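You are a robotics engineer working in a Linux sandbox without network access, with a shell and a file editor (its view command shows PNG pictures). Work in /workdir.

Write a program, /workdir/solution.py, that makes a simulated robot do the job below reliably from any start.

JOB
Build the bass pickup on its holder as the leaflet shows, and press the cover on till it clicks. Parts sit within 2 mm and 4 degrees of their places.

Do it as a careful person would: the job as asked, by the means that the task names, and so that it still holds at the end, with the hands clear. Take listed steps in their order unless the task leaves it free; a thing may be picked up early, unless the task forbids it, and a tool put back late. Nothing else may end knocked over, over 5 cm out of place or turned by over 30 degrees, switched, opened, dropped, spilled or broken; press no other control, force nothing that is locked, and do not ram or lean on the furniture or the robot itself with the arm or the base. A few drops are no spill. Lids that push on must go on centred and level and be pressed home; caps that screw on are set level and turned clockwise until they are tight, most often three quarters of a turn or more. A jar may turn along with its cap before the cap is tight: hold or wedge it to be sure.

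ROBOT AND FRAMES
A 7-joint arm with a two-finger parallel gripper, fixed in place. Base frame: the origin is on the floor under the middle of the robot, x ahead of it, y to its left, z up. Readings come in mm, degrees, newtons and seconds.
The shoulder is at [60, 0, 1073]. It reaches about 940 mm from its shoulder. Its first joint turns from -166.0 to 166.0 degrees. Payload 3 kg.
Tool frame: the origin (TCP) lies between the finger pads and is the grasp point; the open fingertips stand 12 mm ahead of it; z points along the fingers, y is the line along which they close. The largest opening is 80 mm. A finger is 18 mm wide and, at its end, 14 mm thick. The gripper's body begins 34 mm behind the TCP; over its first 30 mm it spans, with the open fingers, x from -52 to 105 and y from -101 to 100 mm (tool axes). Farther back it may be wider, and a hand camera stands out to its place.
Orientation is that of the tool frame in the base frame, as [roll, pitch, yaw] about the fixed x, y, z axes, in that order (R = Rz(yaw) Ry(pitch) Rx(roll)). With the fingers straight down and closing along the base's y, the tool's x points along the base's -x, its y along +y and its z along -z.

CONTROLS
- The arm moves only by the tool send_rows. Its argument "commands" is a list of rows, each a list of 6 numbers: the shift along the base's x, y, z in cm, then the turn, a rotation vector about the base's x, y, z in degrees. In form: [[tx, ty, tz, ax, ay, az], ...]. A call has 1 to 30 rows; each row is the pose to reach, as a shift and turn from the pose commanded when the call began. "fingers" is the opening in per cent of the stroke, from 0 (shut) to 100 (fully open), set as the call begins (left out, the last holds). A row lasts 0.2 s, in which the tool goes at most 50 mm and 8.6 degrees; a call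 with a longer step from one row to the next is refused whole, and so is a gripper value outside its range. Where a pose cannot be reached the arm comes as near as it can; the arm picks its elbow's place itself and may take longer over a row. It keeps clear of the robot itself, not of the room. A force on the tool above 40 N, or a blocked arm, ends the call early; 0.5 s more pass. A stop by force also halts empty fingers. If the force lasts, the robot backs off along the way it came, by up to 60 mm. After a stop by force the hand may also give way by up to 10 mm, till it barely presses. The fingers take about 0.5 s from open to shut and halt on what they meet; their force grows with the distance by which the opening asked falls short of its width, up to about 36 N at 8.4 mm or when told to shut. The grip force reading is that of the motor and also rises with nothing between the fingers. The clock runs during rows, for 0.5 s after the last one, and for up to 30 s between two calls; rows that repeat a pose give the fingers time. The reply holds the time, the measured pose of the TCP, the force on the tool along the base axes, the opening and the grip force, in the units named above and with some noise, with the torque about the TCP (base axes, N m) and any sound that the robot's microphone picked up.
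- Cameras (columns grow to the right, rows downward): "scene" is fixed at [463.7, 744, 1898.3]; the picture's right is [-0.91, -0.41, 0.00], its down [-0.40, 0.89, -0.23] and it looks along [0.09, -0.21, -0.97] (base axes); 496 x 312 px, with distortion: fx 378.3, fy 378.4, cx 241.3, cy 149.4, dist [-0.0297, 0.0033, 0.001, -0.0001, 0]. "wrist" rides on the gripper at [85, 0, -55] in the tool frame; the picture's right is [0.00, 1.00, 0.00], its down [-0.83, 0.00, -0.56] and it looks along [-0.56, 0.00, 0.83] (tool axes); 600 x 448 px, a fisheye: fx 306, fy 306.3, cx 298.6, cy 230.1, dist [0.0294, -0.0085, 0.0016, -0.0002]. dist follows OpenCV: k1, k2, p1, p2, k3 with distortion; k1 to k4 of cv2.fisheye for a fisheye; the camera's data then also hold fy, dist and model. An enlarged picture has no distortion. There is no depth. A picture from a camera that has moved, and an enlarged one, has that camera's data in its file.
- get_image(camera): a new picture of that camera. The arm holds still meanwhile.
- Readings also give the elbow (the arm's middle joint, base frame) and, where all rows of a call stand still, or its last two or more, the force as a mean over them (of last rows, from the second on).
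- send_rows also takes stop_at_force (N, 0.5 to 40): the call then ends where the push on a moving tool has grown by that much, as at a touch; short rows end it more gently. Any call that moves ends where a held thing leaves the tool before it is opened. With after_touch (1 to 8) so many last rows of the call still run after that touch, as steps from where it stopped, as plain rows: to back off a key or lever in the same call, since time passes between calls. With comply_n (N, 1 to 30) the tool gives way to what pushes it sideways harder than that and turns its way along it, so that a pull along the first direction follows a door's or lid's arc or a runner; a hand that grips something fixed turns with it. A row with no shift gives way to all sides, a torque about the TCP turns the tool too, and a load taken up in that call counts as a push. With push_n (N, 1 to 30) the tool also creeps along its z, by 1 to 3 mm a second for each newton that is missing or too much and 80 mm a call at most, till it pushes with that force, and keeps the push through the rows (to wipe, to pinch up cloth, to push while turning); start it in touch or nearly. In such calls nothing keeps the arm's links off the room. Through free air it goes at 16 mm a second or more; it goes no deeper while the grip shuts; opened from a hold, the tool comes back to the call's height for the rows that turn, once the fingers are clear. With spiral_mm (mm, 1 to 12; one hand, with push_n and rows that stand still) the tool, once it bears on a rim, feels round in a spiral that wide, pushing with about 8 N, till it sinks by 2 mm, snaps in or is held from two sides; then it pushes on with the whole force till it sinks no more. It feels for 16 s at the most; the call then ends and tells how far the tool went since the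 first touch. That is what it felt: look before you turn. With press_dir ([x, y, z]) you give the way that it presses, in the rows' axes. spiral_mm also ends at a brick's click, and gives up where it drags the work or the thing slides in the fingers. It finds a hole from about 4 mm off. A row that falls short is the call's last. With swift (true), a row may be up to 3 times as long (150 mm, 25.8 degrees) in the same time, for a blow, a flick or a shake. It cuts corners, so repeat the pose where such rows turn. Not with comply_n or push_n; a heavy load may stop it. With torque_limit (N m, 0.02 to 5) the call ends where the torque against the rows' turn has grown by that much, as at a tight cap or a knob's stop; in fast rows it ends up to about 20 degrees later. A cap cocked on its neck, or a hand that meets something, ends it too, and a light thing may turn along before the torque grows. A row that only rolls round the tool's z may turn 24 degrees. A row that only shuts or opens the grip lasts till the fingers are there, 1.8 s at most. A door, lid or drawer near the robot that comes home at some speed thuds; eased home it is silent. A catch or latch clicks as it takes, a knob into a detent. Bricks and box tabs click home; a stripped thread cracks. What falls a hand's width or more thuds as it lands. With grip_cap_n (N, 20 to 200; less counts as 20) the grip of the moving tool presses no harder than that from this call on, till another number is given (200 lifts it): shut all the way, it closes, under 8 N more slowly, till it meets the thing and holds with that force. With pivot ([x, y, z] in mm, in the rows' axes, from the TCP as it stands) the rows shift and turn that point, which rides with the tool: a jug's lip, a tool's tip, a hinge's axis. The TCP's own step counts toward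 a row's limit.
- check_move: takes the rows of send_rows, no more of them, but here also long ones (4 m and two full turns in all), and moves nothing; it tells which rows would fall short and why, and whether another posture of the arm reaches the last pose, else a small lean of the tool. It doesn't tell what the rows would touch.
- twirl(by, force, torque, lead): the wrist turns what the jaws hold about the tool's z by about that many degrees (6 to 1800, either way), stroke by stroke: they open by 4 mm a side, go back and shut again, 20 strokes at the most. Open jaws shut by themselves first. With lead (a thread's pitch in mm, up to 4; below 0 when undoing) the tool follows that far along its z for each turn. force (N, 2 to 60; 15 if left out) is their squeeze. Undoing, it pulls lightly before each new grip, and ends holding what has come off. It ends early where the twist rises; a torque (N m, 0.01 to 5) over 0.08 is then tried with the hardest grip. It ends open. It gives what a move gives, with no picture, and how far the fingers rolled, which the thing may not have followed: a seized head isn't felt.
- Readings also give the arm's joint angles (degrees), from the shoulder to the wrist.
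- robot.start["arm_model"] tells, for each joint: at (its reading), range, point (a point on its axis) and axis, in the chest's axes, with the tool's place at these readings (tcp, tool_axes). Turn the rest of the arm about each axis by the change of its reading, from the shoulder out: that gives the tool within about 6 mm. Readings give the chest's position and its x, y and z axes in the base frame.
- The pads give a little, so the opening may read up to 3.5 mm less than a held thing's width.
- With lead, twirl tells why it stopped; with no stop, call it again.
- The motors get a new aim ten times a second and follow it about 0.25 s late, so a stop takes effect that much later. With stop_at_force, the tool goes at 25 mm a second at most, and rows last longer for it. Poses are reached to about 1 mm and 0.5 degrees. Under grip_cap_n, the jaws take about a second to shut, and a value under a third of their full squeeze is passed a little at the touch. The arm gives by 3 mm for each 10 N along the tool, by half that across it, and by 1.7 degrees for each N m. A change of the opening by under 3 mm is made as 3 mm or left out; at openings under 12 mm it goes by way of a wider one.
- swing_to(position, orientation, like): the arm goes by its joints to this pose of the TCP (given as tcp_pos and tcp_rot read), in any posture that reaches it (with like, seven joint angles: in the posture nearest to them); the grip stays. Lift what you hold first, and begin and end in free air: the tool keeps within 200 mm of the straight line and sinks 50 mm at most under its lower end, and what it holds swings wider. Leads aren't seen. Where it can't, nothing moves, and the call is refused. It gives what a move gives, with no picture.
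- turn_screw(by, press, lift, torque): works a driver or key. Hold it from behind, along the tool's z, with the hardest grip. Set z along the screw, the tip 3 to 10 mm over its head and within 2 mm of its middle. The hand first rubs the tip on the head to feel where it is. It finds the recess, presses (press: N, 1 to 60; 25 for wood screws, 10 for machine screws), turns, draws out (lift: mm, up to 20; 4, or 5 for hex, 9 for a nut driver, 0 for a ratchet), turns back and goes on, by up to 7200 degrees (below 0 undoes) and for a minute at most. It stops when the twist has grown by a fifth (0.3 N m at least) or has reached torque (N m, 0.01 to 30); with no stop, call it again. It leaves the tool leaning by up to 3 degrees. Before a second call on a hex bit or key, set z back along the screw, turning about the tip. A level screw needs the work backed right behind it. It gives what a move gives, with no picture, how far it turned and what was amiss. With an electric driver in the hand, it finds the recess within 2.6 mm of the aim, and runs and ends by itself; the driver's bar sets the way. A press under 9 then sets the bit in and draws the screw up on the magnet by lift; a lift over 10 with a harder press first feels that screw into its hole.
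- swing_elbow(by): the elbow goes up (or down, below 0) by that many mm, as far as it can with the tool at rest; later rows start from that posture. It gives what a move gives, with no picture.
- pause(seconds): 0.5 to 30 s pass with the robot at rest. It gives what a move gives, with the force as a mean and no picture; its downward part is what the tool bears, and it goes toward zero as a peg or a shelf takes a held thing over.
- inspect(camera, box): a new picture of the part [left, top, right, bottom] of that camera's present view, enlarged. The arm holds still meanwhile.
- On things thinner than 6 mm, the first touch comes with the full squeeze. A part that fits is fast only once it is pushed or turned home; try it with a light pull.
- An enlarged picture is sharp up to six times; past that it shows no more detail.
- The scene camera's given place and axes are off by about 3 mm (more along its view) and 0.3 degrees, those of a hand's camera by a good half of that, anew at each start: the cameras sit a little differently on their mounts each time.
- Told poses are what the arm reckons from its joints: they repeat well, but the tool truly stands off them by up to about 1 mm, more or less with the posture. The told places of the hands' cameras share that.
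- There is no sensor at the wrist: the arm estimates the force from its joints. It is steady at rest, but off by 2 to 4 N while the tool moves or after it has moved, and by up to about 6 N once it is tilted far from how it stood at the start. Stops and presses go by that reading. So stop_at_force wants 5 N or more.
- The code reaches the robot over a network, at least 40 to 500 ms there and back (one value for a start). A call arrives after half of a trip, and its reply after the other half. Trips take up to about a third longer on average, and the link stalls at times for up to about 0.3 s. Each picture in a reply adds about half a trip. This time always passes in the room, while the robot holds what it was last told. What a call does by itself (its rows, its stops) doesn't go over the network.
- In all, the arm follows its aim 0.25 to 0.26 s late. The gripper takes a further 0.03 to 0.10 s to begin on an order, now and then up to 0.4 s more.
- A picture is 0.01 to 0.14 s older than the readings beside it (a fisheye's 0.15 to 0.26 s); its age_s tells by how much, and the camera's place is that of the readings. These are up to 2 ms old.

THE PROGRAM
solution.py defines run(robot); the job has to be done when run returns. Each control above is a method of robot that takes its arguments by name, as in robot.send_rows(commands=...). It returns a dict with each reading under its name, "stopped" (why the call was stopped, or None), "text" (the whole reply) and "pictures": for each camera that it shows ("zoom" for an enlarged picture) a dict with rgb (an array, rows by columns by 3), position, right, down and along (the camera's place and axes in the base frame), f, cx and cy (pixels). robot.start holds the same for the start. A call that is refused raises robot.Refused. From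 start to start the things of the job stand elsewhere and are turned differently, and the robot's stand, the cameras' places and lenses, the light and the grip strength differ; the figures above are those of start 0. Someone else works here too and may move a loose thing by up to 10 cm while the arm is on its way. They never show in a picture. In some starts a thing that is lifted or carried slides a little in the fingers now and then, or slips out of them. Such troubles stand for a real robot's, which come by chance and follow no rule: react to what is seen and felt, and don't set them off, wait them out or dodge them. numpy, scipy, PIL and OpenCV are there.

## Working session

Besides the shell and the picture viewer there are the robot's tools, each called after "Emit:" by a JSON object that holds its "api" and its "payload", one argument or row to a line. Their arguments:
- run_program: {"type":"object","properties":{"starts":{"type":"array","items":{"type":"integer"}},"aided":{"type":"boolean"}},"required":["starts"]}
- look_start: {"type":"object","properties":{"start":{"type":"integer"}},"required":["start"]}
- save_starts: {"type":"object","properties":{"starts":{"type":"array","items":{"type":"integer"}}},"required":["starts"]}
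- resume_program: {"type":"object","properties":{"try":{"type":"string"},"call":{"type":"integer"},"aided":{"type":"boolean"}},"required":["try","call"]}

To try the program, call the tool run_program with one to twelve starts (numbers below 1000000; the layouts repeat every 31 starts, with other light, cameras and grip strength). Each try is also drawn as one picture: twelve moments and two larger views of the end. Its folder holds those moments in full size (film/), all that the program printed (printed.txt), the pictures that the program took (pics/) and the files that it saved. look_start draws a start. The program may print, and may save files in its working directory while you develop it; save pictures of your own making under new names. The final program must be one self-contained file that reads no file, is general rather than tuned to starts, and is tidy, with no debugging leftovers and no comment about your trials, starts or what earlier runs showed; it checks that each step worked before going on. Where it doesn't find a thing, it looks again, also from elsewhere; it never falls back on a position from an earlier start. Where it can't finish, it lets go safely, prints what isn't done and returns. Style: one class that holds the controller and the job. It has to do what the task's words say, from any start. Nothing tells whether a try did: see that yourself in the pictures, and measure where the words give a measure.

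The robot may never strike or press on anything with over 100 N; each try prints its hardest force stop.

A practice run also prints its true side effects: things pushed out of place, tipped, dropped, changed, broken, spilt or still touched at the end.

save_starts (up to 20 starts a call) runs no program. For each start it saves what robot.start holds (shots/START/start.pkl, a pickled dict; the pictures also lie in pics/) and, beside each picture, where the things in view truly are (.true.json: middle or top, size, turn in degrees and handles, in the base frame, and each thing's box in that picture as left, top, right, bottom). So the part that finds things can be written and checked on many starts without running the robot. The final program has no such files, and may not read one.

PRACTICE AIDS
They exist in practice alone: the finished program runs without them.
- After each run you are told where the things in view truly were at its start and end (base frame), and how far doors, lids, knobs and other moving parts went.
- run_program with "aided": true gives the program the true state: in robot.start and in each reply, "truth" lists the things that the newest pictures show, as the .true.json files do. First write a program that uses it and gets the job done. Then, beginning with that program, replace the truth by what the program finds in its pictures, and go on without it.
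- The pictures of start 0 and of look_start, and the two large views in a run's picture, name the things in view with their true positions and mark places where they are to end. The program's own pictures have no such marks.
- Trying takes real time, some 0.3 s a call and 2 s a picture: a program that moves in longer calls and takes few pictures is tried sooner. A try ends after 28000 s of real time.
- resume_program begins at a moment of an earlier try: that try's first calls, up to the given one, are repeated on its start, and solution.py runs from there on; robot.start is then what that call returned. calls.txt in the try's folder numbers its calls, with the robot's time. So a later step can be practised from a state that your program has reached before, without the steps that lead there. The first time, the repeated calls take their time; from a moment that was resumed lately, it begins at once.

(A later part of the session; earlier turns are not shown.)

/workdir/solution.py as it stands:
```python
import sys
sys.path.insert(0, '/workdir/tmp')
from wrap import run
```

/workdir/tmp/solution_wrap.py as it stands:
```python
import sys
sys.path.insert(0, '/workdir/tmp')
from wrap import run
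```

Emit:
{"api": "run_program", "payload": {
  "starts": [268,274,275,276,277,278,279,280,281,282,283,284],
  "aided": true
}}

```text
start 268: the program ran to its end; ended at 712 s after 355 calls; force stops 0; side effects: none; picture: runs/054_start268/film.png
truly, at the start (base frame, mm): pickup baseplate middle [569.0, 404.0, 915.0], turned 20.0 degrees; bar magnet middle [334.0, 426.0, 920.0], turned -142.0 degrees; wound coil middle [631.0, 420.0, 907.0], turned -106.0 degrees; pole piece middle [692.0, 498.0, 909.0], turned 132.0 degrees; pole piece middle [462.0, 460.0, 909.0], turned -151.0 degrees; pole piece middle [424.0, 409.0, 909.0], turned -114.0 degrees; pole piece middle [424.0, 443.0, 905.0], turned -92.0 degrees; pickup cover middle [699.0, 567.0, 912.0], turned 19.0 degrees; leaflet middle [505.0, 258.0, 1033.0], turned 180.0 degrees
truly, at the end (base frame, mm): pickup baseplate middle [515.0, 512.0, 930.0], turned 180.0 degrees; wound coil middle [515.0, 512.0, 937.0], turned -180.0 degrees; pole piece middle [525.0, 512.0, 940.0], turned 116.0 degrees; pole piece middle [487.0, 513.0, 940.0], turned 135.0 degrees; pole piece middle [544.0, 512.0, 940.0], turned 17.0 degrees; pole piece middle [506.0, 512.0, 940.0], turned -11.0 degrees; pickup cover middle [515.0, 512.0, 936.0], turned 0.0 degrees; pickup parts board middle [365.0, 512.0, 908.0], turned 180.0 degrees; leaflet middle [505.0, 258.0, 1033.0], turned 180.0 degrees; blue bar clamp handle middle [509.0, 659.0, 747.0], turned to -0.0 degrees (shut 0.0, open 360.0); blue bar clamp pad middle [604.0, 659.0, 747.0], slid to -0.0 (shut 0.0, open 25.0); blue bar clamp jaw middle [565.0, 659.0, 734.0], slid to 0.0 (shut 0.0, open 420.0); fret spacing card middle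 [899.0, 501.0, 902.0], turned 118.0 degrees; blue bar clamp middle [690.0, 659.0, 734.0], turned 180.0 degrees; grey bar clamp handle middle [489.0, 669.0, 608.0], turned to 0.0 degrees (shut 0.0, open 360.0); grey bar clamp pad middle [584.0, 669.0, 608.0], slid to 0.0 (shut 0.0, open 25.0)
truly, parts that move: outer handscrew handle turns from 0 (shut) to 360 (open) degrees: -0 at the start, -0 to -0 on the way, -0 at the end; blue bar clamp pad slides from 0 (shut) to 25 (open) mm: -0 at the start, -0 to -0 on the way, -0 at the end; blue bar clamp jaw slides from 0 (shut) to 420 (open) mm: 0 at the start, 0 to 0 on the way, 0 at the end; blue bar clamp handle turns from 0 (shut) to 360 (open) degrees: -0 at the start, -0 to -0 on the way, -0 at the end; grey bar clamp handle turns from 0 (shut) to 360 (open) degrees: 0 at the start, 0 to 0 on the way, 0 at the end; grey bar clamp pad slides from 0 (shut) to 25 (open) mm: 0 at the start, 0 to 0 on the way, 0 at the end; grey bar clamp jaw slides from 0 (shut) to 420 (open) mm: 0 at the start, 0 to 0 on the way, 0 at the end; handscrew jaw turns from -12 (shut) to 38 (open) degrees: -0 at the start, -0 to -0 on the way, -0 at the end
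453 Trying again: the pole piece is not where it was.
530 put_down pole piece
709 The pickup is built, and its cover has clicked home.
712 built 8 real 1995s cpu 342s views 74

start 274: the program ran to its end; ended at 584 s after 294 calls; force stops 0; side effects: none; picture: runs/054_start274/film.png
truly, at the start (base frame, mm): pickup baseplate middle [543.0, 548.0, 911.0], turned 33.0 degrees; bar magnet middle [617.0, 423.0, 903.0], turned 11.0 degrees; wound coil middle [738.0, 410.0, 907.0], turned 154.0 degrees; pole piece middle [450.0, 357.0, 909.0], turned -14.0 degrees; pole piece middle [375.0, 503.0, 918.0], turned 127.0 degrees; pole piece middle [534.0, 348.0, 909.0], turned 159.0 degrees; pole piece middle [597.0, 386.0, 909.0], turned 119.0 degrees; pickup cover middle [692.0, 550.0, 912.0], turned -96.0 degrees; pickup parts board middle [366.0, 456.0, 908.0], turned 178.0 degrees
truly, at the end (base frame, mm): pickup baseplate middle [516.0, 462.0, 930.0], turned 0.0 degrees; bar magnet middle [515.0, 462.0, 927.0], turned 0.0 degrees; wound coil middle [516.0, 462.0, 937.0], turned 180.0 degrees; pole piece middle [487.0, 462.0, 940.0], turned 46.0 degrees; pole piece middle [525.0, 462.0, 940.0], turned 112.0 degrees; pole piece middle [507.0, 462.0, 940.0], turned -158.0 degrees; pole piece middle [544.0, 462.0, 940.0], turned 134.0 degrees; pickup cover middle [516.0, 462.0, 936.0], turned 0.0 degrees; pickup parts board middle [366.0, 456.0, 908.0], turned 178.0 degrees; leaflet middle [510.0, 208.0, 1033.0], turned 180.0 degrees; blue bar clamp handle middle [509.0, 609.0, 747.0], turned to -0.0 degrees (shut 0.0, open 360.0); blue bar clamp pad middle [604.0, 609.0, 747.0], slid to -0.0 (shut 0.0, open 25.0); blue bar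 clamp jaw middle [565.0, 609.0, 734.0], slid to 0.0 (shut 0.0, open 420.0); fret spacing card middle [899.0, 451.0, 902.0], turned 118.0 degrees; blue bar clamp middle [690.0, 609.0, 734.0], turned 180.0 degrees; grey bar clamp handle middle [489.0, 619.0, 608.0], turned to 0.0 degrees (shut 0.0, open 360.0)
truly, parts that move: blue bar clamp handle turns from 0 (shut) to 360 (open) degrees: -0 at the start, -0 to -0 on the way, -0 at the end; blue bar clamp pad slides from 0 (shut) to 25 (open) mm: -0 at the start, -0 to -0 on the way, -0 at the end; blue bar clamp jaw slides from 0 (shut) to 420 (open) mm: 0 at the start, 0 to 0 on the way, 0 at the end; grey bar clamp handle turns from 0 (shut) to 360 (open) degrees: 0 at the start, 0 to 0 on the way, 0 at the end; grey bar clamp pad slides from 0 (shut) to 25 (open) mm: 0 at the start, 0 to 0 on the way, 0 at the end; grey bar clamp jaw slides from 0 (shut) to 420 (open) mm: 0 at the start, 0 to 0 on the way, 0 at the end; outer handscrew handle turns from 0 (shut) to 360 (open) degrees: -0 at the start, -0 to -0 on the way, -0 at the end; handscrew jaw turns from -12 (shut) to 38 (open) degrees: -0 at the start, -0 to -0 on the way, -0 at the end
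582 The pickup is built, and its cover has clicked home.
584 built 8 real 1868s cpu 286s views 63

start 275: the program ran to its end; ended at 1000 s after 493 calls; force stops 0; side effects: none; picture: runs/054_start275/film.png
truly, at the start (base frame, mm): pickup baseplate middle [584.0, 430.0, 908.0], turned 179.0 degrees; bar magnet middle [313.0, 420.0, 906.0], turned -57.0 degrees; wound coil middle [729.0, 490.0, 907.0], turned 102.0 degrees; pole piece middle [399.0, 379.0, 909.0], turned -126.0 degrees; pole piece middle [381.0, 554.0, 918.0], turned 92.0 degrees; pole piece middle [403.0, 597.0, 905.0], turned 117.0 degrees; pickup cover middle [769.0, 595.0, 912.0], turned 145.0 degrees; leaflet middle [505.0, 258.0, 1033.0], turned 180.0 degrees; pickup parts board middle [356.0, 530.0, 908.0], turned -172.0 degrees
truly, at the end (base frame, mm): pickup baseplate middle [516.0, 512.0, 930.0], turned 180.0 degrees; bar magnet middle [515.0, 513.0, 927.0], turned -180.0 degrees; wound coil middle [516.0, 513.0, 937.0], turned -180.0 degrees; pole piece middle [506.0, 512.0, 940.0], turned -70.0 degrees; pole piece middle [487.0, 512.0, 940.0], turned 76.0 degrees; pole piece middle [525.0, 512.0, 940.0], turned -86.0 degrees; pole piece middle [544.0, 513.0, 940.0], turned 143.0 degrees; pickup cover middle [516.0, 512.0, 936.0], turned -180.0 degrees; pickup parts board middle [356.0, 530.0, 908.0], turned -172.0 degrees; leaflet middle [507.0, 257.0, 1033.0], turned -179.0 degrees; blue bar clamp handle middle [509.0, 659.0, 747.0], turned to -0.0 degrees (shut 0.0, open 360.0); blue bar clamp pad middle [604.0, 659.0, 747.0], slid to -0.0 (shut 0.0, open 25.0); blue bar clamp jaw middle [565.0, 659.0, 734.0], slid to 0.0 (shut 0.0,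 open 420.0); fret spacing card middle [899.0, 501.0, 902.0], turned 118.0 degrees; blue bar clamp middle [690.0, 659.0, 734.0], turned 180.0 degrees; grey bar clamp handle middle [489.0, 669.0, 608.0], turned to 0.0 degrees (shut 0.0, open 360.0)
truly, parts that move: blue bar clamp pad slides from 0 (shut) to 25 (open) mm: -0 at the start, -0 to -0 on the way, -0 at the end; outer handscrew handle turns from 0 (shut) to 360 (open) degrees: -0 at the start, -0 to -0 on the way, -0 at the end; blue bar clamp handle turns from 0 (shut) to 360 (open) degrees: -0 at the start, -0 to -0 on the way, -0 at the end; blue bar clamp jaw slides from 0 (shut) to 420 (open) mm: 0 at the start, 0 to 0 on the way, 0 at the end; grey bar clamp pad slides from 0 (shut) to 25 (open) mm: 0 at the start, 0 to 0 on the way, 0 at the end; handscrew jaw turns from -12 (shut) to 38 (open) degrees: -0 at the start, -0 to -0 on the way, -0 at the end; grey bar clamp handle turns from 0 (shut) to 360 (open) degrees: 0 at the start, 0 to 0 on the way, 0 at the end; grey bar clamp jaw slides from 0 (shut) to 420 (open) mm: 0 at the start, 0 to 0 on the way, 0 at the end
88 put_down baseplate
224 put_down magnet
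317 drag [-72.8 -52.9   0. ] p 35 r20 room 45
686 put_down pole piece
744 put_down pole piece
824 drag [-72.8 -52.9   0. ] p 66 r-8 room 10
997 The pickup is built, and its cover has clicked home.
1000 built 8 real 2413s cpu 483s views 95

start 276: the program ran to its end; ended at 685 s after 355 calls; force stops 0; side effects: none; picture: runs/054_start276/film.png
truly, at the start (base frame, mm): pickup baseplate middle [440.0, 680.0, 910.0], turned -169.0 degrees; bar magnet middle [375.0, 528.0, 906.0], turned 87.0 degrees; wound coil middle [625.0, 548.0, 907.0], turned -22.0 degrees; pole piece middle [384.0, 584.0, 909.0], turned 143.0 degrees; pole piece middle [313.0, 501.0, 909.0], turned 38.0 degrees; pole piece middle [556.0, 529.0, 909.0], turned -74.0 degrees; pole piece middle [487.0, 473.0, 909.0], turned -20.0 degrees; pickup cover middle [605.0, 704.0, 912.0], turned 38.0 degrees; leaflet middle [455.0, 358.0, 1033.0], turned 180.0 degrees
truly, at the end (base frame, mm): pickup baseplate middle [465.0, 612.0, 930.0], turned -180.0 degrees; bar magnet middle [465.0, 612.0, 927.0], turned 0.0 degrees; wound coil middle [465.0, 613.0, 937.0], turned 0.0 degrees; pole piece middle [437.0, 612.0, 940.0], turned 143.0 degrees; pole piece middle [474.0, 612.0, 940.0], turned 129.0 degrees; pole piece middle [494.0, 613.0, 940.0], turned -64.0 degrees; pole piece middle [456.0, 612.0, 940.0], turned 45.0 degrees; pickup cover middle [465.0, 612.0, 936.0], turned 0.0 degrees; pickup parts board middle [315.0, 612.0, 908.0], turned 180.0 degrees; leaflet middle [455.0, 358.0, 1033.0], turned 180.0 degrees; blue bar clamp handle middle [459.0, 759.0, 747.0], turned to -0.0 degrees (shut 0.0, open 360.0); blue bar clamp pad middle [555.0, 759.0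, 747.0], slid to -0.0 (shut 0.0, open 25.0); blue bar clamp jaw middle [515.0, 759.0, 734.0], slid to 0.0 (shut 0.0, open 420.0); fret spacing card middle [849.0, 601.0, 902.0], turned 118.0 degrees; blue bar clamp middle [640.0, 759.0, 734.0], turned 180.0 degrees; grey bar clamp handle middle [439.0, 769.0, 608.0], turned to 0.0 degrees (shut 0.0, open 360.0)
truly, parts that move: outer handscrew handle turns from 0 (shut) to 360 (open) degrees: -0 at the start, -0 to -0 on the way, -0 at the end; blue bar clamp pad slides from 0 (shut) to 25 (open) mm: -0 at the start, -0 to -0 on the way, -0 at the end; blue bar clamp handle turns from 0 (shut) to 360 (open) degrees: -0 at the start, -0 to -0 on the way, -0 at the end; blue bar clamp jaw slides from 0 (shut) to 420 (open) mm: 0 at the start, 0 to 0 on the way, 0 at the end; grey bar clamp handle turns from 0 (shut) to 360 (open) degrees: 0 at the start, 0 to 0 on the way, 0 at the end; grey bar clamp jaw slides from 0 (shut) to 420 (open) mm: 0 at the start, 0 to 0 on the way, 0 at the end; handscrew jaw turns from -12 (shut) to 38 (open) degrees: -0 at the start, -0 to -0 on the way, -0 at the end
106 Trying again: the arm cannot take the planned posture.
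178 put_down magnet
682 The pickup is built, and its cover has clicked home.
684 built 8 real 1970s cpu 312s views 72

start 277: the program ran to its end; ended at 880 s after 377 calls; force stops 0; side effects: none; picture: runs/054_start277/film.png
truly, at the start (base frame, mm): pickup baseplate middle [537.0, 570.0, 908.0], turned -33.0 degrees; bar magnet middle [401.0, 483.0, 919.0], turned -169.0 degrees; wound coil middle [668.0, 381.0, 907.0], turned -116.0 degrees; pole piece middle [569.0, 410.0, 909.0], turned -123.0 degrees; pole piece middle [596.0, 460.0, 909.0], turned 145.0 degrees; pole piece middle [402.0, 336.0, 909.0], turned 97.0 degrees; pole piece middle [510.0, 350.0, 909.0], turned 66.0 degrees; pickup cover middle [670.0, 544.0, 912.0], turned -52.0 degrees; leaflet middle [505.0, 208.0, 1033.0], turned 180.0 degrees; pickup parts board middle [359.0, 480.0, 908.0], turned -179.0 degrees
truly, at the end (base frame, mm): pickup baseplate middle [515.0, 462.0, 930.0], turned 0.0 degrees; wound coil middle [515.0, 462.0, 937.0], turned 0.0 degrees; pole piece middle [487.0, 463.0, 940.0], turned -34.0 degrees; pole piece middle [544.0, 462.0, 940.0], turned 144.0 degrees; pole piece middle [525.0, 462.0, 940.0], turned 40.0 degrees; pole piece middle [506.0, 462.0, 940.0], turned 17.0 degrees; pickup cover middle [515.0, 462.0, 936.0], turned -1.0 degrees; pickup parts board middle [358.0, 481.0, 908.0], turned -179.0 degrees; leaflet middle [505.0, 208.0, 1033.0], turned 180.0 degrees; blue bar clamp handle middle [509.0, 609.0, 747.0], turned to -0.0 degrees (shut 0.0, open 360.0); blue bar clamp pad middle [604.0, 609.0, 747.0], slid to -0.0 (shut 0.0, open 25.0); blue bar clamp jaw middle [565.0, 609.0, 734.0], slid to 0.0 (shut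 0.0, open 420.0); fret spacing card middle [899.0, 451.0, 902.0], turned 118.0 degrees; blue bar clamp middle [690.0, 609.0, 734.0], turned 180.0 degrees; grey bar clamp handle middle [489.0, 619.0, 608.0], turned to 0.0 degrees (shut 0.0, open 360.0); grey bar clamp pad middle [584.0, 619.0, 608.0], slid to 0.0 (shut 0.0, open 25.0)
truly, parts that move: blue bar clamp handle turns from 0 (shut) to 360 (open) degrees: -0 at the start, -0 to -0 on the way, -0 at the end; blue bar clamp pad slides from 0 (shut) to 25 (open) mm: -0 at the start, -0 to -0 on the way, -0 at the end; blue bar clamp jaw slides from 0 (shut) to 420 (open) mm: 0 at the start, 0 to 0 on the way, 0 at the end; grey bar clamp handle turns from 0 (shut) to 360 (open) degrees: 0 at the start, 0 to 0 on the way, 0 at the end; grey bar clamp pad slides from 0 (shut) to 25 (open) mm: 0 at the start, 0 to 0 on the way, 0 at the end; grey bar clamp jaw slides from 0 (shut) to 420 (open) mm: 0 at the start, 0 to 0 on the way, 0 at the end; outer handscrew handle turns from 0 (shut) to 360 (open) degrees: -0 at the start, -0 to -0 on the way, -0 at the end; handscrew jaw turns from -12 (shut) to 38 (open) degrees: -0 at the start, -0 to -0 on the way, -0 at the end
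257 Trying again: the coil has been moved.
696 drag [ -9.4 -89.5   0. ] p 15 r-20 room 44
876 The pickup is built, and its cover has clicked home.
880 built 8 real 2216s cpu 365s views 76

start 278: the program ran to its end; ended at 825 s after 381 calls; force stops 0; side effects: none; picture: runs/054_start278/film.png
truly, at the start (base frame, mm): pickup baseplate middle [349.0, 650.0, 921.0], turned -143.0 degrees; bar magnet middle [479.0, 705.0, 903.0], turned 18.0 degrees; wound coil middle [489.0, 525.0, 907.0], turned -140.0 degrees; pole piece middle [381.0, 562.0, 909.0], turned -108.0 degrees; pole piece middle [593.0, 479.0, 909.0], turned 78.0 degrees; pole piece middle [560.0, 619.0, 909.0], turned 100.0 degrees; pickup cover middle [674.0, 622.0, 912.0], turned 28.0 degrees; leaflet middle [456.0, 356.0, 1033.0], turned -179.0 degrees
truly, at the end (base frame, mm): pickup baseplate middle [465.0, 613.0, 930.0], turned -180.0 degrees; bar magnet middle [465.0, 613.0, 927.0], turned 0.0 degrees; wound coil middle [465.0, 613.0, 937.0], turned 180.0 degrees; pole piece middle [456.0, 613.0, 940.0], turned -58.0 degrees; pole piece middle [437.0, 613.0, 940.0], turned -106.0 degrees; pole piece middle [475.0, 613.0, 940.0], turned 138.0 degrees; pole piece middle [494.0, 613.0, 940.0], turned 85.0 degrees; pickup cover middle [465.0, 613.0, 936.0], turned -1.0 degrees; pickup parts board middle [308.0, 617.0, 908.0], turned 178.0 degrees; leaflet middle [456.0, 356.0, 1033.0], turned -179.0 degrees; blue bar clamp handle middle [458.0, 759.0, 747.0], turned to -0.0 degrees (shut 0.0, open 360.0); blue bar clamp pad middle [554.0, 759.0, 747.0], slid to -0.0 (shut 0.0, open 25.0); blue bar clamp jaw middle [515.0, 760.0, 734.0], slid to 0.0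 (shut 0.0, open 420.0); fret spacing card middle [848.0, 601.0, 902.0], turned 118.0 degrees; blue bar clamp middle [640.0, 760.0, 734.0], turned -180.0 degrees; grey bar clamp handle middle [438.0, 769.0, 608.0], turned to 0.0 degrees (shut 0.0, open 360.0)
truly, parts that move: blue bar clamp handle turns from 0 (shut) to 360 (open) degrees: -0 at the start, -0 to -0 on the way, -0 at the end; blue bar clamp pad slides from 0 (shut) to 25 (open) mm: -0 at the start, -0 to -0 on the way, -0 at the end; blue bar clamp jaw slides from 0 (shut) to 420 (open) mm: 0 at the start, 0 to 0 on the way, 0 at the end; grey bar clamp handle turns from 0 (shut) to 360 (open) degrees: 0 at the start, 0 to 0 on the way, 0 at the end; grey bar clamp jaw slides from 0 (shut) to 420 (open) mm: 0 at the start, 0 to 0 on the way, 0 at the end; outer handscrew handle turns from 0 (shut) to 360 (open) degrees: -0 at the start, -0 to -0 on the way, -0 at the end; handscrew jaw turns from -12 (shut) to 38 (open) degrees: -0 at the start, -0 to -0 on the way, -0 at the end; inner handscrew handle turns from 0 (shut) to 360 (open) degrees: -0 at the start, -0 to -0 on the way, -0 at the end
241 Trying again: the part slipped out of the fingers.
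254 not seated magnet
821 The pickup is built, and its cover has clicked home.
824 built 8 real 2183s cpu 351s views 81

start 279: the program ran to its end; ended at 714 s after 356 calls; force stops 0; side effects: none; picture: runs/054_start279/film.png
truly, at the start (base frame, mm): pickup baseplate middle [411.0, 430.0, 925.0], turned -70.0 degrees; bar magnet middle [650.0, 438.0, 903.0], turned -113.0 degrees; wound coil middle [713.0, 399.0, 907.0], turned -5.0 degrees; pole piece middle [546.0, 416.0, 909.0], turned 153.0 degrees; pole piece middle [566.0, 560.0, 915.0], turned -12.0 degrees; pole piece middle [479.0, 411.0, 909.0], turned 117.0 degrees; pole piece middle [470.0, 560.0, 909.0], turned -60.0 degrees; pickup cover middle [720.0, 517.0, 912.0], turned 18.0 degrees; leaflet middle [555.0, 258.0, 1033.0], turned 180.0 degrees
truly, at the end (base frame, mm): pickup baseplate middle [566.0, 512.0, 930.0], turned 0.0 degrees; wound coil middle [566.0, 512.0, 937.0], turned 0.0 degrees; pole piece middle [557.0, 512.0, 940.0], turned -178.0 degrees; pole piece middle [594.0, 512.0, 940.0], turned -94.0 degrees; pole piece middle [575.0, 512.0, 940.0], turned 147.0 degrees; pole piece middle [538.0, 512.0, 940.0], turned -59.0 degrees; pickup cover middle [566.0, 512.0, 936.0], turned 0.0 degrees; pickup parts board middle [415.0, 512.0, 908.0], turned 180.0 degrees; leaflet middle [555.0, 258.0, 1033.0], turned 180.0 degrees; blue bar clamp handle middle [559.0, 659.0, 747.0], turned to -0.0 degrees (shut 0.0, open 360.0); blue bar clamp pad middle [654.0, 659.0, 747.0], slid to -0.0 (shut 0.0, open 25.0); blue bar clamp jaw middle [615.0, 659.0, 734.0], slid to 0.0 (shut 0.0, open 420.0); fret spacing card middle [949.0, 501.0, 902.0],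 turned 118.0 degrees; blue bar clamp middle [740.0, 659.0, 734.0], turned 180.0 degrees; grey bar clamp handle middle [539.0, 669.0, 608.0], turned to 0.0 degrees (shut 0.0, open 360.0); grey bar clamp pad middle [634.0, 669.0, 608.0], slid to 0.0 (shut 0.0, open 25.0)
truly, parts that move: outer handscrew handle turns from 0 (shut) to 360 (open) degrees: -0 at the start, -0 to -0 on the way, -0 at the end; blue bar clamp handle turns from 0 (shut) to 360 (open) degrees: -0 at the start, -0 to -0 on the way, -0 at the end; blue bar clamp jaw slides from 0 (shut) to 420 (open) mm: 0 at the start, 0 to 0 on the way, 0 at the end; blue bar clamp pad slides from 0 (shut) to 25 (open) mm: -0 at the start, -0 to -0 on the way, -0 at the end; grey bar clamp handle turns from 0 (shut) to 360 (open) degrees: 0 at the start, 0 to 0 on the way, 0 at the end; grey bar clamp jaw slides from 0 (shut) to 420 (open) mm: 0 at the start, 0 to 0 on the way, 0 at the end; grey bar clamp pad slides from 0 (shut) to 25 (open) mm: 0 at the start, 0 to 0 on the way, 0 at the end; handscrew jaw turns from -12 (shut) to 38 (open) degrees: -0 at the start, -0 to -0 on the way, -0 at the end
181 drag [-48.5  35.3   0. ] p 15 r-20 room 43
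515 Trying again: the pole piece is not where it was.
711 The pickup is built, and its cover has clicked home.
714 built 8 real 2034s cpu 347s views 75

start 280: the program ran to its end; ended at 661 s after 342 calls; force stops 0; side effects: none; picture: runs/054_start280/film.png
truly, at the start (base frame, mm): pickup baseplate middle [640.0, 168.0, 925.0], turned -4.0 degrees; bar magnet middle [718.0, 121.0, 903.0], turned 47.0 degrees; wound coil middle [762.0, 94.0, 907.0], turned -104.0 degrees; pole piece middle [593.0, -8.0, 909.0], turned -99.0 degrees; pole piece middle [602.0, 47.0, 909.0], turned 61.0 degrees; pole piece middle [619.0, 25.0, 909.0], turned 66.0 degrees; pole piece middle [679.0, -14.0, 909.0], turned -52.0 degrees; pickup cover middle [779.0, -94.0, 912.0], turned 146.0 degrees; pickup parts board middle [578.0, 142.0, 908.0], turned 130.0 degrees; leaflet middle [542.0, -162.0, 1033.0], turned 138.0 degrees
truly, at the end (base frame, mm): pickup baseplate middle [691.0, 33.0, 930.0], turned -45.0 degrees; wound coil middle [691.0, 33.0, 937.0], turned -45.0 degrees; pole piece middle [684.0, 40.0, 940.0], turned -146.0 degrees; pole piece middle [671.0, 54.0, 940.0], turned -30.0 degrees; pole piece middle [697.0, 27.0, 940.0], turned 125.0 degrees; pole piece middle [711.0, 13.0, 940.0], turned -143.0 degrees; pickup cover middle [691.0, 33.0, 936.0], turned 135.0 degrees; pickup parts board middle [578.0, 142.0, 908.0], turned 130.0 degrees; leaflet middle [542.0, -162.0, 1033.0], turned 138.0 degrees; blue bar clamp handle middle [790.0, 142.0, 747.0], turned to -0.0 degrees (shut 0.0, open 360.0); blue bar clamp pad middle [858.0, 74.0, 747.0], slid to -0.0 (shut 0.0, open 25.0); blue bar clamp jaw middle [831.0, 102.0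, 734.0], slid to 0.0 (shut 0.0, open 420.0); fret spacing card middle [954.0, -246.0, 902.0], turned 73.0 degrees; blue bar clamp middle [919.0, 14.0, 734.0], turned 135.0 degrees; grey bar clamp handle middle [783.0, 163.0, 608.0], turned to 0.0 degrees (shut 0.0, open 360.0); grey bar clamp pad middle [851.0, 96.0, 608.0], slid to 0.0 (shut 0.0, open 25.0)
truly, parts that move: blue bar clamp handle turns from 0 (shut) to 360 (open) degrees: -0 at the start, -0 to -0 on the way, -0 at the end; blue bar clamp pad slides from 0 (shut) to 25 (open) mm: -0 at the start, -0 to -0 on the way, -0 at the end; blue bar clamp jaw slides from 0 (shut) to 420 (open) mm: 0 at the start, 0 to 0 on the way, 0 at the end; grey bar clamp handle turns from 0 (shut) to 360 (open) degrees: 0 at the start, 0 to 0 on the way, 0 at the end; grey bar clamp jaw slides from 0 (shut) to 420 (open) mm: 0 at the start, 0 to 0 on the way, 0 at the end; grey bar clamp pad slides from 0 (shut) to 25 (open) mm: 0 at the start, 0 to 0 on the way, 0 at the end; outer handscrew handle turns from 0 (shut) to 360 (open) degrees: -0 at the start, -0 to -0 on the way, -0 at the end; handscrew jaw turns from -12 (shut) to 38 (open) degrees: -0 at the start, -0 to -0 on the way, -0 at the end
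130 Trying again: the part slipped out of the fingers.
658 The pickup is built, and its cover has clicked home.
661 built 8 real 1992s cpu 323s views 72

start 281: the program ran to its end; ended at 590 s after 304 calls; force stops 1, the hardest at 40 N; side effects: none; picture: runs/054_start281/film.png
truly, at the start (base frame, mm): pickup baseplate middle [460.0, 558.0, 920.0], turned 162.0 degrees; bar magnet middle [499.0, 375.0, 903.0], turned -131.0 degrees; wound coil middle [515.0, 569.0, 907.0], turned -73.0 degrees; pole piece middle [665.0, 516.0, 909.0], turned 55.0 degrees; pole piece middle [580.0, 534.0, 909.0], turned 158.0 degrees; pole piece middle [378.0, 442.0, 918.0], turned 156.0 degrees; pole piece middle [377.0, 335.0, 909.0], turned -69.0 degrees; pickup cover middle [665.0, 424.0, 912.0], turned -90.0 degrees; leaflet middle [501.0, 209.0, 1033.0], turned -178.0 degrees; pickup parts board middle [376.0, 471.0, 908.0], turned 171.0 degrees
truly, at the end (base frame, mm): pickup baseplate middle [515.0, 462.0, 930.0], turned -180.0 degrees; wound coil middle [516.0, 462.0, 937.0], turned 0.0 degrees; pole piece middle [544.0, 461.0, 940.0], turned 140.0 degrees; pole piece middle [487.0, 462.0, 940.0], turned -130.0 degrees; pole piece middle [506.0, 461.0, 940.0], turned 139.0 degrees; pole piece middle [526.0, 461.0, 940.0], turned -130.0 degrees; pickup cover middle [515.0, 462.0, 936.0], turned 0.0 degrees; pickup parts board middle [376.0, 471.0, 908.0], turned 171.0 degrees; leaflet middle [501.0, 209.0, 1033.0], turned -178.0 degrees; blue bar clamp handle middle [508.0, 609.0, 747.0], turned to -0.0 degrees (shut 0.0, open 360.0); blue bar clamp pad middle [604.0, 609.0, 747.0], slid to -0.0 (shut 0.0, open 25.0); blue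 bar clamp jaw middle [565.0, 610.0, 734.0], slid to 0.0 (shut 0.0, open 420.0); fret spacing card middle [898.0, 451.0, 902.0], turned 118.0 degrees; blue bar clamp middle [690.0, 610.0, 734.0], turned -180.0 degrees; grey bar clamp handle middle [488.0, 619.0, 608.0], turned to 0.0 degrees (shut 0.0, open 360.0); grey bar clamp pad middle [584.0, 619.0, 608.0], slid to 0.0 (shut 0.0, open 25.0)
truly, parts that move: blue bar clamp handle turns from 0 (shut) to 360 (open) degrees: -0 at the start, -0 to -0 on the way, -0 at the end; blue bar clamp jaw slides from 0 (shut) to 420 (open) mm: 0 at the start, 0 to 0 on the way, 0 at the end; blue bar clamp pad slides from 0 (shut) to 25 (open) mm: -0 at the start, -0 to -0 on the way, -0 at the end; grey bar clamp handle turns from 0 (shut) to 360 (open) degrees: 0 at the start, 0 to 0 on the way, 0 at the end; grey bar clamp pad slides from 0 (shut) to 25 (open) mm: 0 at the start, 0 to 0 on the way, 0 at the end; grey bar clamp jaw slides from 0 (shut) to 420 (open) mm: 0 at the start, 0 to 0 on the way, 0 at the end; outer handscrew handle turns from 0 (shut) to 360 (open) degrees: -0 at the start, -0 to -0 on the way, -0 at the end; handscrew jaw turns from -12 (shut) to 38 (open) degrees: -0 at the start, -0 to -0 on the way, -0 at the end
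587 The pickup is built, and its cover has clicked home.
590 built 8 real 1813s cpu 281s views 63

start 282: the program ran to its end; ended at 608 s after 294 calls; force stops 0; side effects: none; picture: runs/054_start282/film.png
truly, at the start (base frame, mm): pickup baseplate middle [311.0, 563.0, 919.0], turned 24.0 degrees; bar magnet middle [492.0, 537.0, 903.0], turned -175.0 degrees; wound coil middle [622.0, 491.0, 907.0], turned -22.0 degrees; pole piece middle [616.0, 403.0, 909.0], turned -10.0 degrees; pole piece middle [558.0, 438.0, 909.0], turned -63.0 degrees; pickup cover middle [722.0, 366.0, 912.0], turned 172.0 degrees; leaflet middle [455.0, 208.0, 1033.0], turned 180.0 degrees
truly, at the end (base frame, mm): pickup baseplate middle [465.0, 462.0, 930.0], turned 0.0 degrees; wound coil middle [466.0, 462.0, 937.0], turned 0.0 degrees; pole piece middle [475.0, 463.0, 940.0], turned 10.0 degrees; pole piece middle [494.0, 463.0, 940.0], turned -76.0 degrees; pole piece middle [437.0, 462.0, 940.0], turned 170.0 degrees; pole piece middle [457.0, 462.0, 940.0], turned 161.0 degrees; pickup cover middle [465.0, 462.0, 936.0], turned -180.0 degrees; pickup parts board middle [326.0, 468.0, 908.0], turned -174.0 degrees; leaflet middle [455.0, 208.0, 1033.0], turned 180.0 degrees; blue bar clamp handle middle [458.0, 609.0, 747.0], turned to -0.0 degrees (shut 0.0, open 360.0); blue bar clamp jaw middle [515.0, 610.0, 734.0], slid to 0.0 (shut 0.0, open 420.0); fret spacing card middle [848.0, 451.0, 902.0], turned 118.0 degrees; blue bar clamp middle [640.0, 610.0, 734.0], turned -180.0 degrees; grey bar clamp handle middle [438.0, 619.0, 608.0], turned to 0.0 degrees (shut 0.0, open 360.0); outer handscrew handle middle [845.0, 273.0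, 926.0], turned to -0.0 degrees (shut 0.0, open 360.0); grey bar clamp jaw middle [495.0, 620.0, 594.0], slid to 0.0 (shut 0.0, open 420.0)
truly, parts that move: blue bar clamp handle turns from 0 (shut) to 360 (open) degrees: -0 at the start, -0 to -0 on the way, -0 at the end; blue bar clamp jaw slides from 0 (shut) to 420 (open) mm: 0 at the start, 0 to 0 on the way, 0 at the end; grey bar clamp handle turns from 0 (shut) to 360 (open) degrees: 0 at the start, 0 to 0 on the way, 0 at the end; grey bar clamp jaw slides from 0 (shut) to 420 (open) mm: 0 at the start, 0 to 0 on the way, 0 at the end; outer handscrew handle turns from 0 (shut) to 360 (open) degrees: -0 at the start, -0 to -0 on the way, -0 at the end; handscrew jaw turns from -12 (shut) to 38 (open) degrees: -0 at the start, -0 to -0 on the way, -0 at the end; inner handscrew handle turns from 0 (shut) to 360 (open) degrees: -0 at the start, -0 to -0 on the way, -0 at the end
605 The pickup is built, and its cover has clicked home.
608 built 8 real 1880s cpu 280s views 63

start 283: the program ran to its end; ended at 678 s after 337 calls; force stops 0; side effects: none; picture: runs/054_start283/film.png
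truly, at the start (base frame, mm): pickup baseplate middle [566.0, 382.0, 911.0], turned 145.0 degrees; bar magnet middle [589.0, 539.0, 903.0], turned -176.0 degrees; wound coil middle [764.0, 368.0, 907.0], turned -97.0 degrees; pole piece middle [373.0, 475.0, 918.0], turned 96.0 degrees; pole piece middle [472.0, 415.0, 909.0], turned -9.0 degrees; pole piece middle [355.0, 531.0, 918.0], turned -108.0 degrees; pole piece middle [477.0, 512.0, 909.0], turned -145.0 degrees; pickup cover middle [728.0, 460.0, 912.0], turned -161.0 degrees; pickup parts board middle [372.0, 427.0, 908.0], turned 177.0 degrees; leaflet middle [505.0, 208.0, 1033.0], turned 180.0 degrees
truly, at the end (base frame, mm): pickup baseplate middle [515.0, 463.0, 930.0], turned -180.0 degrees; wound coil middle [515.0, 463.0, 937.0], turned 0.0 degrees; pole piece middle [506.0, 463.0, 940.0], turned 79.0 degrees; pole piece middle [486.0, 463.0, 940.0], turned -107.0 degrees; pole piece middle [524.0, 463.0, 940.0], turned -123.0 degrees; pole piece middle [544.0, 463.0, 940.0], turned 130.0 degrees; pickup cover middle [515.0, 463.0, 936.0], turned -180.0 degrees; pickup parts board middle [372.0, 427.0, 908.0], turned 177.0 degrees; leaflet middle [505.0, 208.0, 1033.0], turned 180.0 degrees; blue bar clamp handle middle [508.0, 609.0, 747.0], turned to -0.0 degrees (shut 0.0, open 360.0); blue bar clamp pad middle [604.0, 609.0, 747.0], slid to -0.0 (shut 0.0, open 25.0); blue bar clamp jaw middle [565.0, 610.0, 734.0], slid to 0.0 (shut 0.0, open 420.0); fret spacing card middle [898.0, 451.0, 902.0], turned 118.0 degrees; blue bar clamp middle [690.0, 610.0, 734.0], turned -180.0 degrees; grey bar clamp handle middle [488.0, 619.0, 608.0], turned to 0.0 degrees (shut 0.0, open 360.0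); grey bar clamp pad middle [584.0, 619.0, 608.0], slid to 0.0 (shut 0.0, open 25.0)
truly, parts that move: blue bar clamp pad slides from 0 (shut) to 25 (open) mm: -0 at the start, -0 to -0 on the way, -0 at the end; blue bar clamp handle turns from 0 (shut) to 360 (open) degrees: -0 at the start, -0 to -0 on the way, -0 at the end; blue bar clamp jaw slides from 0 (shut) to 420 (open) mm: 0 at the start, 0 to 0 on the way, 0 at the end; outer handscrew handle turns from 0 (shut) to 360 (open) degrees: -0 at the start, -0 to -0 on the way, -0 at the end; grey bar clamp handle turns from 0 (shut) to 360 (open) degrees: 0 at the start, 0 to 0 on the way, 0 at the end; grey bar clamp pad slides from 0 (shut) to 25 (open) mm: 0 at the start, 0 to 0 on the way, 0 at the end; grey bar clamp jaw slides from 0 (shut) to 420 (open) mm: 0 at the start, 0 to 0 on the way, 0 at the end; handscrew jaw turns from -12 (shut) to 38 (open) degrees: -0 at the start, -0 to -0 on the way, -0 at the end
165 drag [-58.7  12.5   0. ] p 35 r20 room 45
675 The pickup is built, and its cover has clicked home.
678 built 8 real 2006s cpu 330s views 70

start 284: the program ran to its end; ended at 749 s after 366 calls; force stops 1, the hardest at 40 N; side effects: none; picture: runs/054_start284/film.png
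truly, at the start (base frame, mm): pickup baseplate middle [297.0, 472.0, 908.0], turned -46.0 degrees; bar magnet middle [203.0, 567.0, 920.0], turned 138.0 degrees; wound coil middle [617.0, 459.0, 907.0], turned 143.0 degrees; pole piece middle [442.0, 513.0, 909.0], turned 172.0 degrees; pole piece middle [411.0, 429.0, 909.0], turned 146.0 degrees; pole piece middle [485.0, 569.0, 909.0], turned -21.0 degrees; pole piece middle [410.0, 613.0, 909.0], turned 126.0 degrees; pickup cover middle [592.0, 557.0, 912.0], turned -34.0 degrees; pickup parts board middle [210.0, 562.0, 908.0], turned 175.0 degrees; leaflet middle [351.0, 301.0, 1033.0], turned 180.0 degrees
truly, at the end (base frame, mm): pickup baseplate middle [365.0, 562.0, 930.0], turned 0.0 degrees; wound coil middle [366.0, 562.0, 937.0], turned -180.0 degrees; pole piece middle [375.0, 562.0, 940.0], turned -170.0 degrees; pole piece middle [356.0, 562.0, 940.0], turned -154.0 degrees; pole piece middle [337.0, 562.0, 940.0], turned -19.0 degrees; pole piece middle [394.0, 562.0, 940.0], turned 50.0 degrees; pickup cover middle [365.0, 562.0, 936.0], turned 1.0 degrees; pickup parts board middle [210.0, 562.0, 908.0], turned 175.0 degrees; leaflet middle [351.0, 301.0, 1033.0], turned 180.0 degrees; blue bar clamp handle middle [358.0, 709.0, 747.0], turned to -0.0 degrees (shut 0.0, open 360.0); blue bar clamp pad middle [454.0, 709.0, 747.0], slid to -0.0 (shut 0.0, open 25.0); blue bar clamp jaw middle [415.0, 710.0, 734.0], slid to 0.0 (shut 0.0, open 420.0); fret spacing card middle [748.0, 551.0, 902.0], turned 118.0 degrees; blue bar clamp middle [540.0, 710.0, 734.0], turned -180.0 degrees; grey bar clamp handle middle [338.0, 719.0, 608.0], turned to 0.0 degrees (shut 0.0, open 360.0);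 grey bar clamp pad middle [434.0, 719.0, 608.0], slid to 0.0 (shut 0.0, open 25.0)
truly, parts that move: blue bar clamp handle turns from 0 (shut) to 360 (open) degrees: -0 at the start, -0 to -0 on the way, -0 at the end; blue bar clamp jaw slides from 0 (shut) to 420 (open) mm: 0 at the start, 0 to 0 on the way, 0 at the end; blue bar clamp pad slides from 0 (shut) to 25 (open) mm: -0 at the start, -0 to -0 on the way, -0 at the end; grey bar clamp handle turns from 0 (shut) to 360 (open) degrees: 0 at the start, 0 to 0 on the way, 0 at the end; grey bar clamp pad slides from 0 (shut) to 25 (open) mm: 0 at the start, 0 to 0 on the way, 0 at the end; grey bar clamp jaw slides from 0 (shut) to 420 (open) mm: 0 at the start, 0 to 0 on the way, 0 at the end; outer handscrew handle turns from 0 (shut) to 360 (open) degrees: -0 at the start, -0 to -0 on the way, -0 at the end; handscrew jaw turns from -12 (shut) to 38 (open) degrees: -0 at the start, -0 to -0 on the way, -0 at the end
82 Trying again: the part slipped out of the fingers.
601 drag [-72.8 -52.9   0. ] p 15 r20 room 36
746 The pickup is built, and its cover has clicked home.
749 built 8 real 2107s cpu 382s views 77
```

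```bash
cd /workdir; for s in 281 284; do tail -12 runs/054_start$s/log.txt | cut -c1-200; echo; done; grep -n -B12 -A12 "slipped" runs/054_start278/log.txt | grep -v swing | cut -c1-200;  grep -B4 -A3 "slipped" runs/054_start280/log.txt runs/054_start284/log.txt -h | cut -c1-200; grep -h -B3 -A3 REFUSED runs/054_start276/log.txt | cut -c1-420
```

```text
552  fit#60 _fit coil v[60] 0.50 [515.4 461.2 929.8 h179.9 t0.1] d [-0.   0.  -0.1 -0.   0.   0. ] E [-0.4 -0.2 -0.4]
557  fit#61 held cove v[61] 0.43 [514.9 461.6 948.0 h-179.8 t0.3] d [-0. -0. -0. -0.  0.  0.] E [ 0.1  0.4 -0.3]
557  fit#62 _fit coil v[60, 61] 0.33 [515.5 461.2 929.8 h179.9 t0.1] d [-0.1  0.  -0.1  0.   0.  -0. ] E [-0.5 -0.2 -0.5]
570   lined [0.26, -0.09, 0.26, -0.07, 0.19, 0.04] calls 6
573   feel left 1.8 F [ 1.  -0.9  3.9]
578  fit#63 rest cove v[62] 0.55 [515.9 461.4 924.5 h180.0 t0.1] d [-0.4 -0.3  0.8  0.1 -0.1  0. ] E [ 0.1 -0.4 -0.8]
578 SITS cover True
582   swing [515.9 461.4 979.9 h180.0 t180.0] [ 63  24 -20 102   9  56  39] off [ 3. -3.] room [50. 50.]
583   stop [516.3 463.  959.5] F [-0.9 -0.4  3.3] w 12.9 row 19: the force on the tool passed its limit at 40 N (the readings a heard: snap
587   feel left 19.6 F [-0.9 -0.4  3.3]
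587 !! The pickup is built, and its cover has clicked home.
590 !! built 8 real 1813s cpu 281s views 63

715  fit#65 _fit coil v[74] 0.54 [365.9 560.9 930.6 h0.3 t0.2] d [-0.4 -0.1 -0.2  0.   0.   0.1] E [ 0.9 -1.   0.4]
720  fit#66 held cove v[75] 0.44 [365.9 561.0 948.9 h0.0 t0.3] d [-0.  0.  0. -0.  0.  0.] E [ 0.9  0.  -0.4]
720  fit#67 _fit coil v[74, 75] 0.36 [365.9 561.0 930.4 h0.3 t0.2] d [-0.   0.1 -0.2  0.   0.   0.1] E [ 0.9 -1.   0.2]
728   lined [-0.07, 0.02, 0.38, -0.04, 0.08, 0.17] calls 4
732   feel left 1.3 F [1.2 0.7 5.7]
737  fit#68 rest cove v[76] 0.56 [365.8 561.3 924.7 h0.5 t0.1] d [-0.1  0.3  0.2  0.2 -0.2  0.2] E [ 0.7 -0.7 -0.6]
737 SITS cover True
741   swing [365.8 561.3 980.1 h0.5 t180.0] [  61   21    0  104    0   55 -119] off [-2.  2.] room [50. 50.]
742   stop [366.  562.4 959.8] F [2.2 0.4 2.4] w 13.4 row 19: the force on the tool passed its limit at 40 N (the readings a heard: snap
746   feel left 19.7 F [2.2 0.4 2.4]
746 !! The pickup is built, and its cover has clicked home.
749 !! built 8 real 2107s cpu 382s views 77

54-184 plan st5 coil ('[479.7 517.2 915.1 h-140.3 t160.0]', 'w', 25, 'p', 20, 1.7, 35)
59-197  fit#16 rest coil v[21, 22] 0.45 [489.2 524.6 900.8 h39.4 t0.1] d [-1.4  0.4  0.8  0.1 -0.1 -0.2] E [0.1 0.4 0.6]
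60-197 plan st6 coil ('[489.8 525.1 915.0 h-140.6 t169.9]', 'w', 25, 'p', 10, 1.4, 35)
62-232   feel left 0.0 F [-0.2 -1.4  1.3]
63-234  fit#17 rest coil v[22, 23] 0.59 [489.4 525.2 899.8 h-140.5 t0.2] d [-0.5 -0.3 -1.   0.1  0.2  0.1] E [-0.4  0.2 -0.4]
64-238   feel left 0.4 F [-3.3 -1.4  2.1]
65-240   stop [489.8 525.7 969.8] F [-0.9  0.2 -0.1] w 0.0 row 3: the held thing left the tool
66:241 !! Trying again: the part slipped out of the fingers.
70-254  fit#18 rest magn v[24, 25] 0.61 [464.2 612.4 921.6 h0.8 t5.1] d [-0.1  0.1 -2.8  4.3 -2.6  0.5] E [ 0.1  0.7 -2.4]
71-254 !! not seated magnet
74-262  fit#19 rest base v[26, 27] 0.67 [464.9 612.0 921.8 h0.1 t0.1] d [-0.8  0.1 -0.2 -0.   0.  -0.1] E [ 0.1  0.1 -0.1]
75-262 SITS baseplate True
124   feel left 0.0 F [2.1 2.8 1. ]
125  fit#9 rest magn v[15, 16] 0.78 [718.2 121.7 899.7 h-132.9 t0.0] d [-0.3 -0.1 -0.7 -0.   0.2  0.1] E [-0.7 -0.3 -0.3]
127   feel left 0.1 F [2.4 3.4 1.2]
129   stop [718.1 121.4 969.9] F [ 2.7  1.3 -0.1] w 0.0 row 3: the held thing left the tool
130 !! Trying again: the part slipped out of the fingers.
134   swing [700.3 100.3 1016.2 h-120.0 t160.0] [ 13  29   0  85 -15  81 -43] off [-1.  2.] room [50. 50.]
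137   swing [745.3 74.3 1016.2 h-120.0 t160.0] [ 10  37   0  71 -15  85 -46] off [-0.  0.] room [50. 50.]
138  fit#10 rest base v[17, 18] 0.59 [691.6 33.9 921.8 h134.8 t0.1] d [-0.7 -0.5 -0.1 -0.1  0.  -0. ] E [-1.1  0.1 -0.1]
--
74   feel left -0.4 F [0.7 0.8 0.3]
75  fit#1 rest base v[8, 9] 0.49 [297.7 471.5 899.3 h-46.4 t0.1] d [-0.   0.  -0.1  0.1  0.  -0. ] E [ 0.8  0.2 -0.6]
79   feel left 0.3 F [0.5 0.5 3.2]
81   stop [283.2 487.1 970.2] F [ 1.3  0.2 -1. ] w 0.0 row 3: the held thing left the tool
82 !! Trying again: the part slipped out of the fingers.
86   swing [279.0 508.6 1075.0 h-6.2 t175.1] [ 102   -1  -34  120   -5   58 -103] off [ 3. -3.] room [50. 50.]
88   swing [275.9 515.0 1167.9 h33.9 t168.9] [  96   -8  -27  116   -4   61 -144] off [ 1. -1.] room [50. 50.]
90   swing [269.6 502.8 1268.3 h75.0 t160.0] [  90  -16  -20  112   -4   63 -185] off [ 0. -0.] room [50. 50.]
101 -- advance 1
101 plan st3 magnet ('[370.2 528.5 915.3 h177.1 t170.0]', 'w', 64, 'p', -10, 3.8, 69)
106   swing [396.1 591.4 993.7 h-20.0 t166.0] [ 119   68  -85   89   56   78 -127] off [-0. -1.] room [50. 50.]
106   REFUSED [311.  545.8 995.3] [180. -20. -40.] like [ 135.8   72.1  -91.8  103.4   52.9   81.8 -105.8] from [ 118.9   69.8  -86.2   89.3   57.7   79.1 -127.4] it found no way there; nothing moved
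106   swing [396.1 591.4 993.7 h-20.0 t166.0] [ 136   64  -87  104   45   76 -102] off [-17.   1.] room [50. 50.]
106 !! Trying again: the arm cannot take the planned posture.
110   swing [440.0 510.3 1053.1 h-5.2 t161.0] [  89   40  -51   76   24   96 -137] off [ 2. -3.] room [50. 50.]
```

```bash
cd /workdir; for r in runs/04[58]_* runs/053_* runs/054_*; do echo $r $(grep "  stop" $r/log.txt | tail -3 | awk '{print}' | grep -E "F \[[^]]*[0-9]{2}\.[0-9]\]" | sed -E 's/.*stop \[[^]]* ([0-9.]+) *\] F \[([^]]*)\] w [0-9.]+ (.*)/z\1 F\2 \3|/' | sed 's/the force on the tool changed by as much as was asked/asked/; s/row [0-9]*: //' | cut -c1-110); done
```

```text
runs/045_start237
runs/045_start241
runs/045_start242
runs/045_start243
runs/045_start244
runs/045_start245
runs/045_start246
runs/045_start247
runs/045_start248
runs/045_start249
runs/045_start250
runs/045_start251
runs/048_start242
runs/048_start252
runs/048_start253
runs/048_start254
runs/048_start255
runs/048_start256
runs/048_start257
runs/048_start258
runs/048_start259
runs/048_start260
runs/048_start261
runs/048_start262
runs/053_start261
runs/053_start263
runs/053_start264
runs/053_start265
runs/053_start266
runs/053_start267
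runs/053_start268
runs/053_start269
runs/053_start270
runs/053_start271
runs/053_start272
runs/053_start273
runs/054_start268
runs/054_start274
runs/054_start275
runs/054_start276
runs/054_start277
runs/054_start278
runs/054_start279
runs/054_start280
runs/054_start281
runs/054_start282
runs/054_start283
runs/054_start284
```

```bash
cd /workdir; cp solution.py tmp/solution_wrap.py; cat src/*.py > solution.py; cp solution.py tmp/solution_055.py
python - <<'E'
import ast,re,collections
s=open('solution.py').read(); t=ast.parse(s)
words=collections.Counter(re.findall(r'[A-Za-z_]\w*',s))
defs=set()
for n in ast.walk(t):
    if isinstance(n,(ast.FunctionDef,ast.ClassDef)): defs.add(n.name)
    if isinstance(n,ast.Name) and isinstance(n.ctx,ast.Store): defs.add(n.id)
    if isinstance(n,ast.alias): defs.add(n.asname or n.name)
    if isinstance(n,ast.arg): defs.add(n.arg)
print('once:',[d for d in defs if words[d]<2])
for f in ast.walk(t):
    if isinstance(f,ast.FunctionDef):
        st={n.id for n in ast.walk(f) if isinstance(n,ast.Name) and isinstance(n.ctx,ast.Store)}|{a.arg for a in f.args.args}
        ld={n.id for n in ast.walk(f) if isinstance(n,ast.Name) and isinstance(n.ctx,ast.Load)}
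        if st-ld-{'_','self'}: print(f.name,st-ld)
print(max(map(len,s.splitlines())),len(s.splitlines()),[w for w in ('open','truth','pickle','load','time') if re.search(r'\b%s\('%w,s)], 'truth' in s)
print([n.name for n in t.body if isinstance(n,ast.ClassDef)])
E
grep -n "#" solution.py | grep -v -- "-----" | cut -c1-160; grep -n "print(" solution.py
```

```text
once: ['__init__']
120 1667 [] False
['PickupBuilder']
75:# An edge is a row of sample points: place, direction, and the normals of its two faces.
76:# A shape has its origin in the middle of its underside and its length along x.
622:# base: what the part is set on; seats: its places there; entry: how far over its seat it first touches;
623:# drop: how far over its seat it is let go; proud: how far it stands out till it is pressed home;
624:# alike: turns that leave it the same; pitch: the tool's best pitch; lean: how aslant it may be set down;
625:# searches: stance, grain, turn step and count of matches; tumbles: further stances that a fall may leave it in;
626:# sure: the score that a close look needs; doubt: the share of its score that counts if it has tipped over;
627:# catches: places along its top by which a finger can draw it along.
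1544:        if part.shape is MAGNET:  # fingertips that scrape the baseplate as they open can flick it out
1584:        print("Trying again: the cover did not click.")
1647:                print(f"Trying again: {mishap}.")
1659:            print("The pickup is built, and its cover has clicked home.")
1662:            print(f"Giving up: {trouble}. Not done: {', '.join(left)}.")
```

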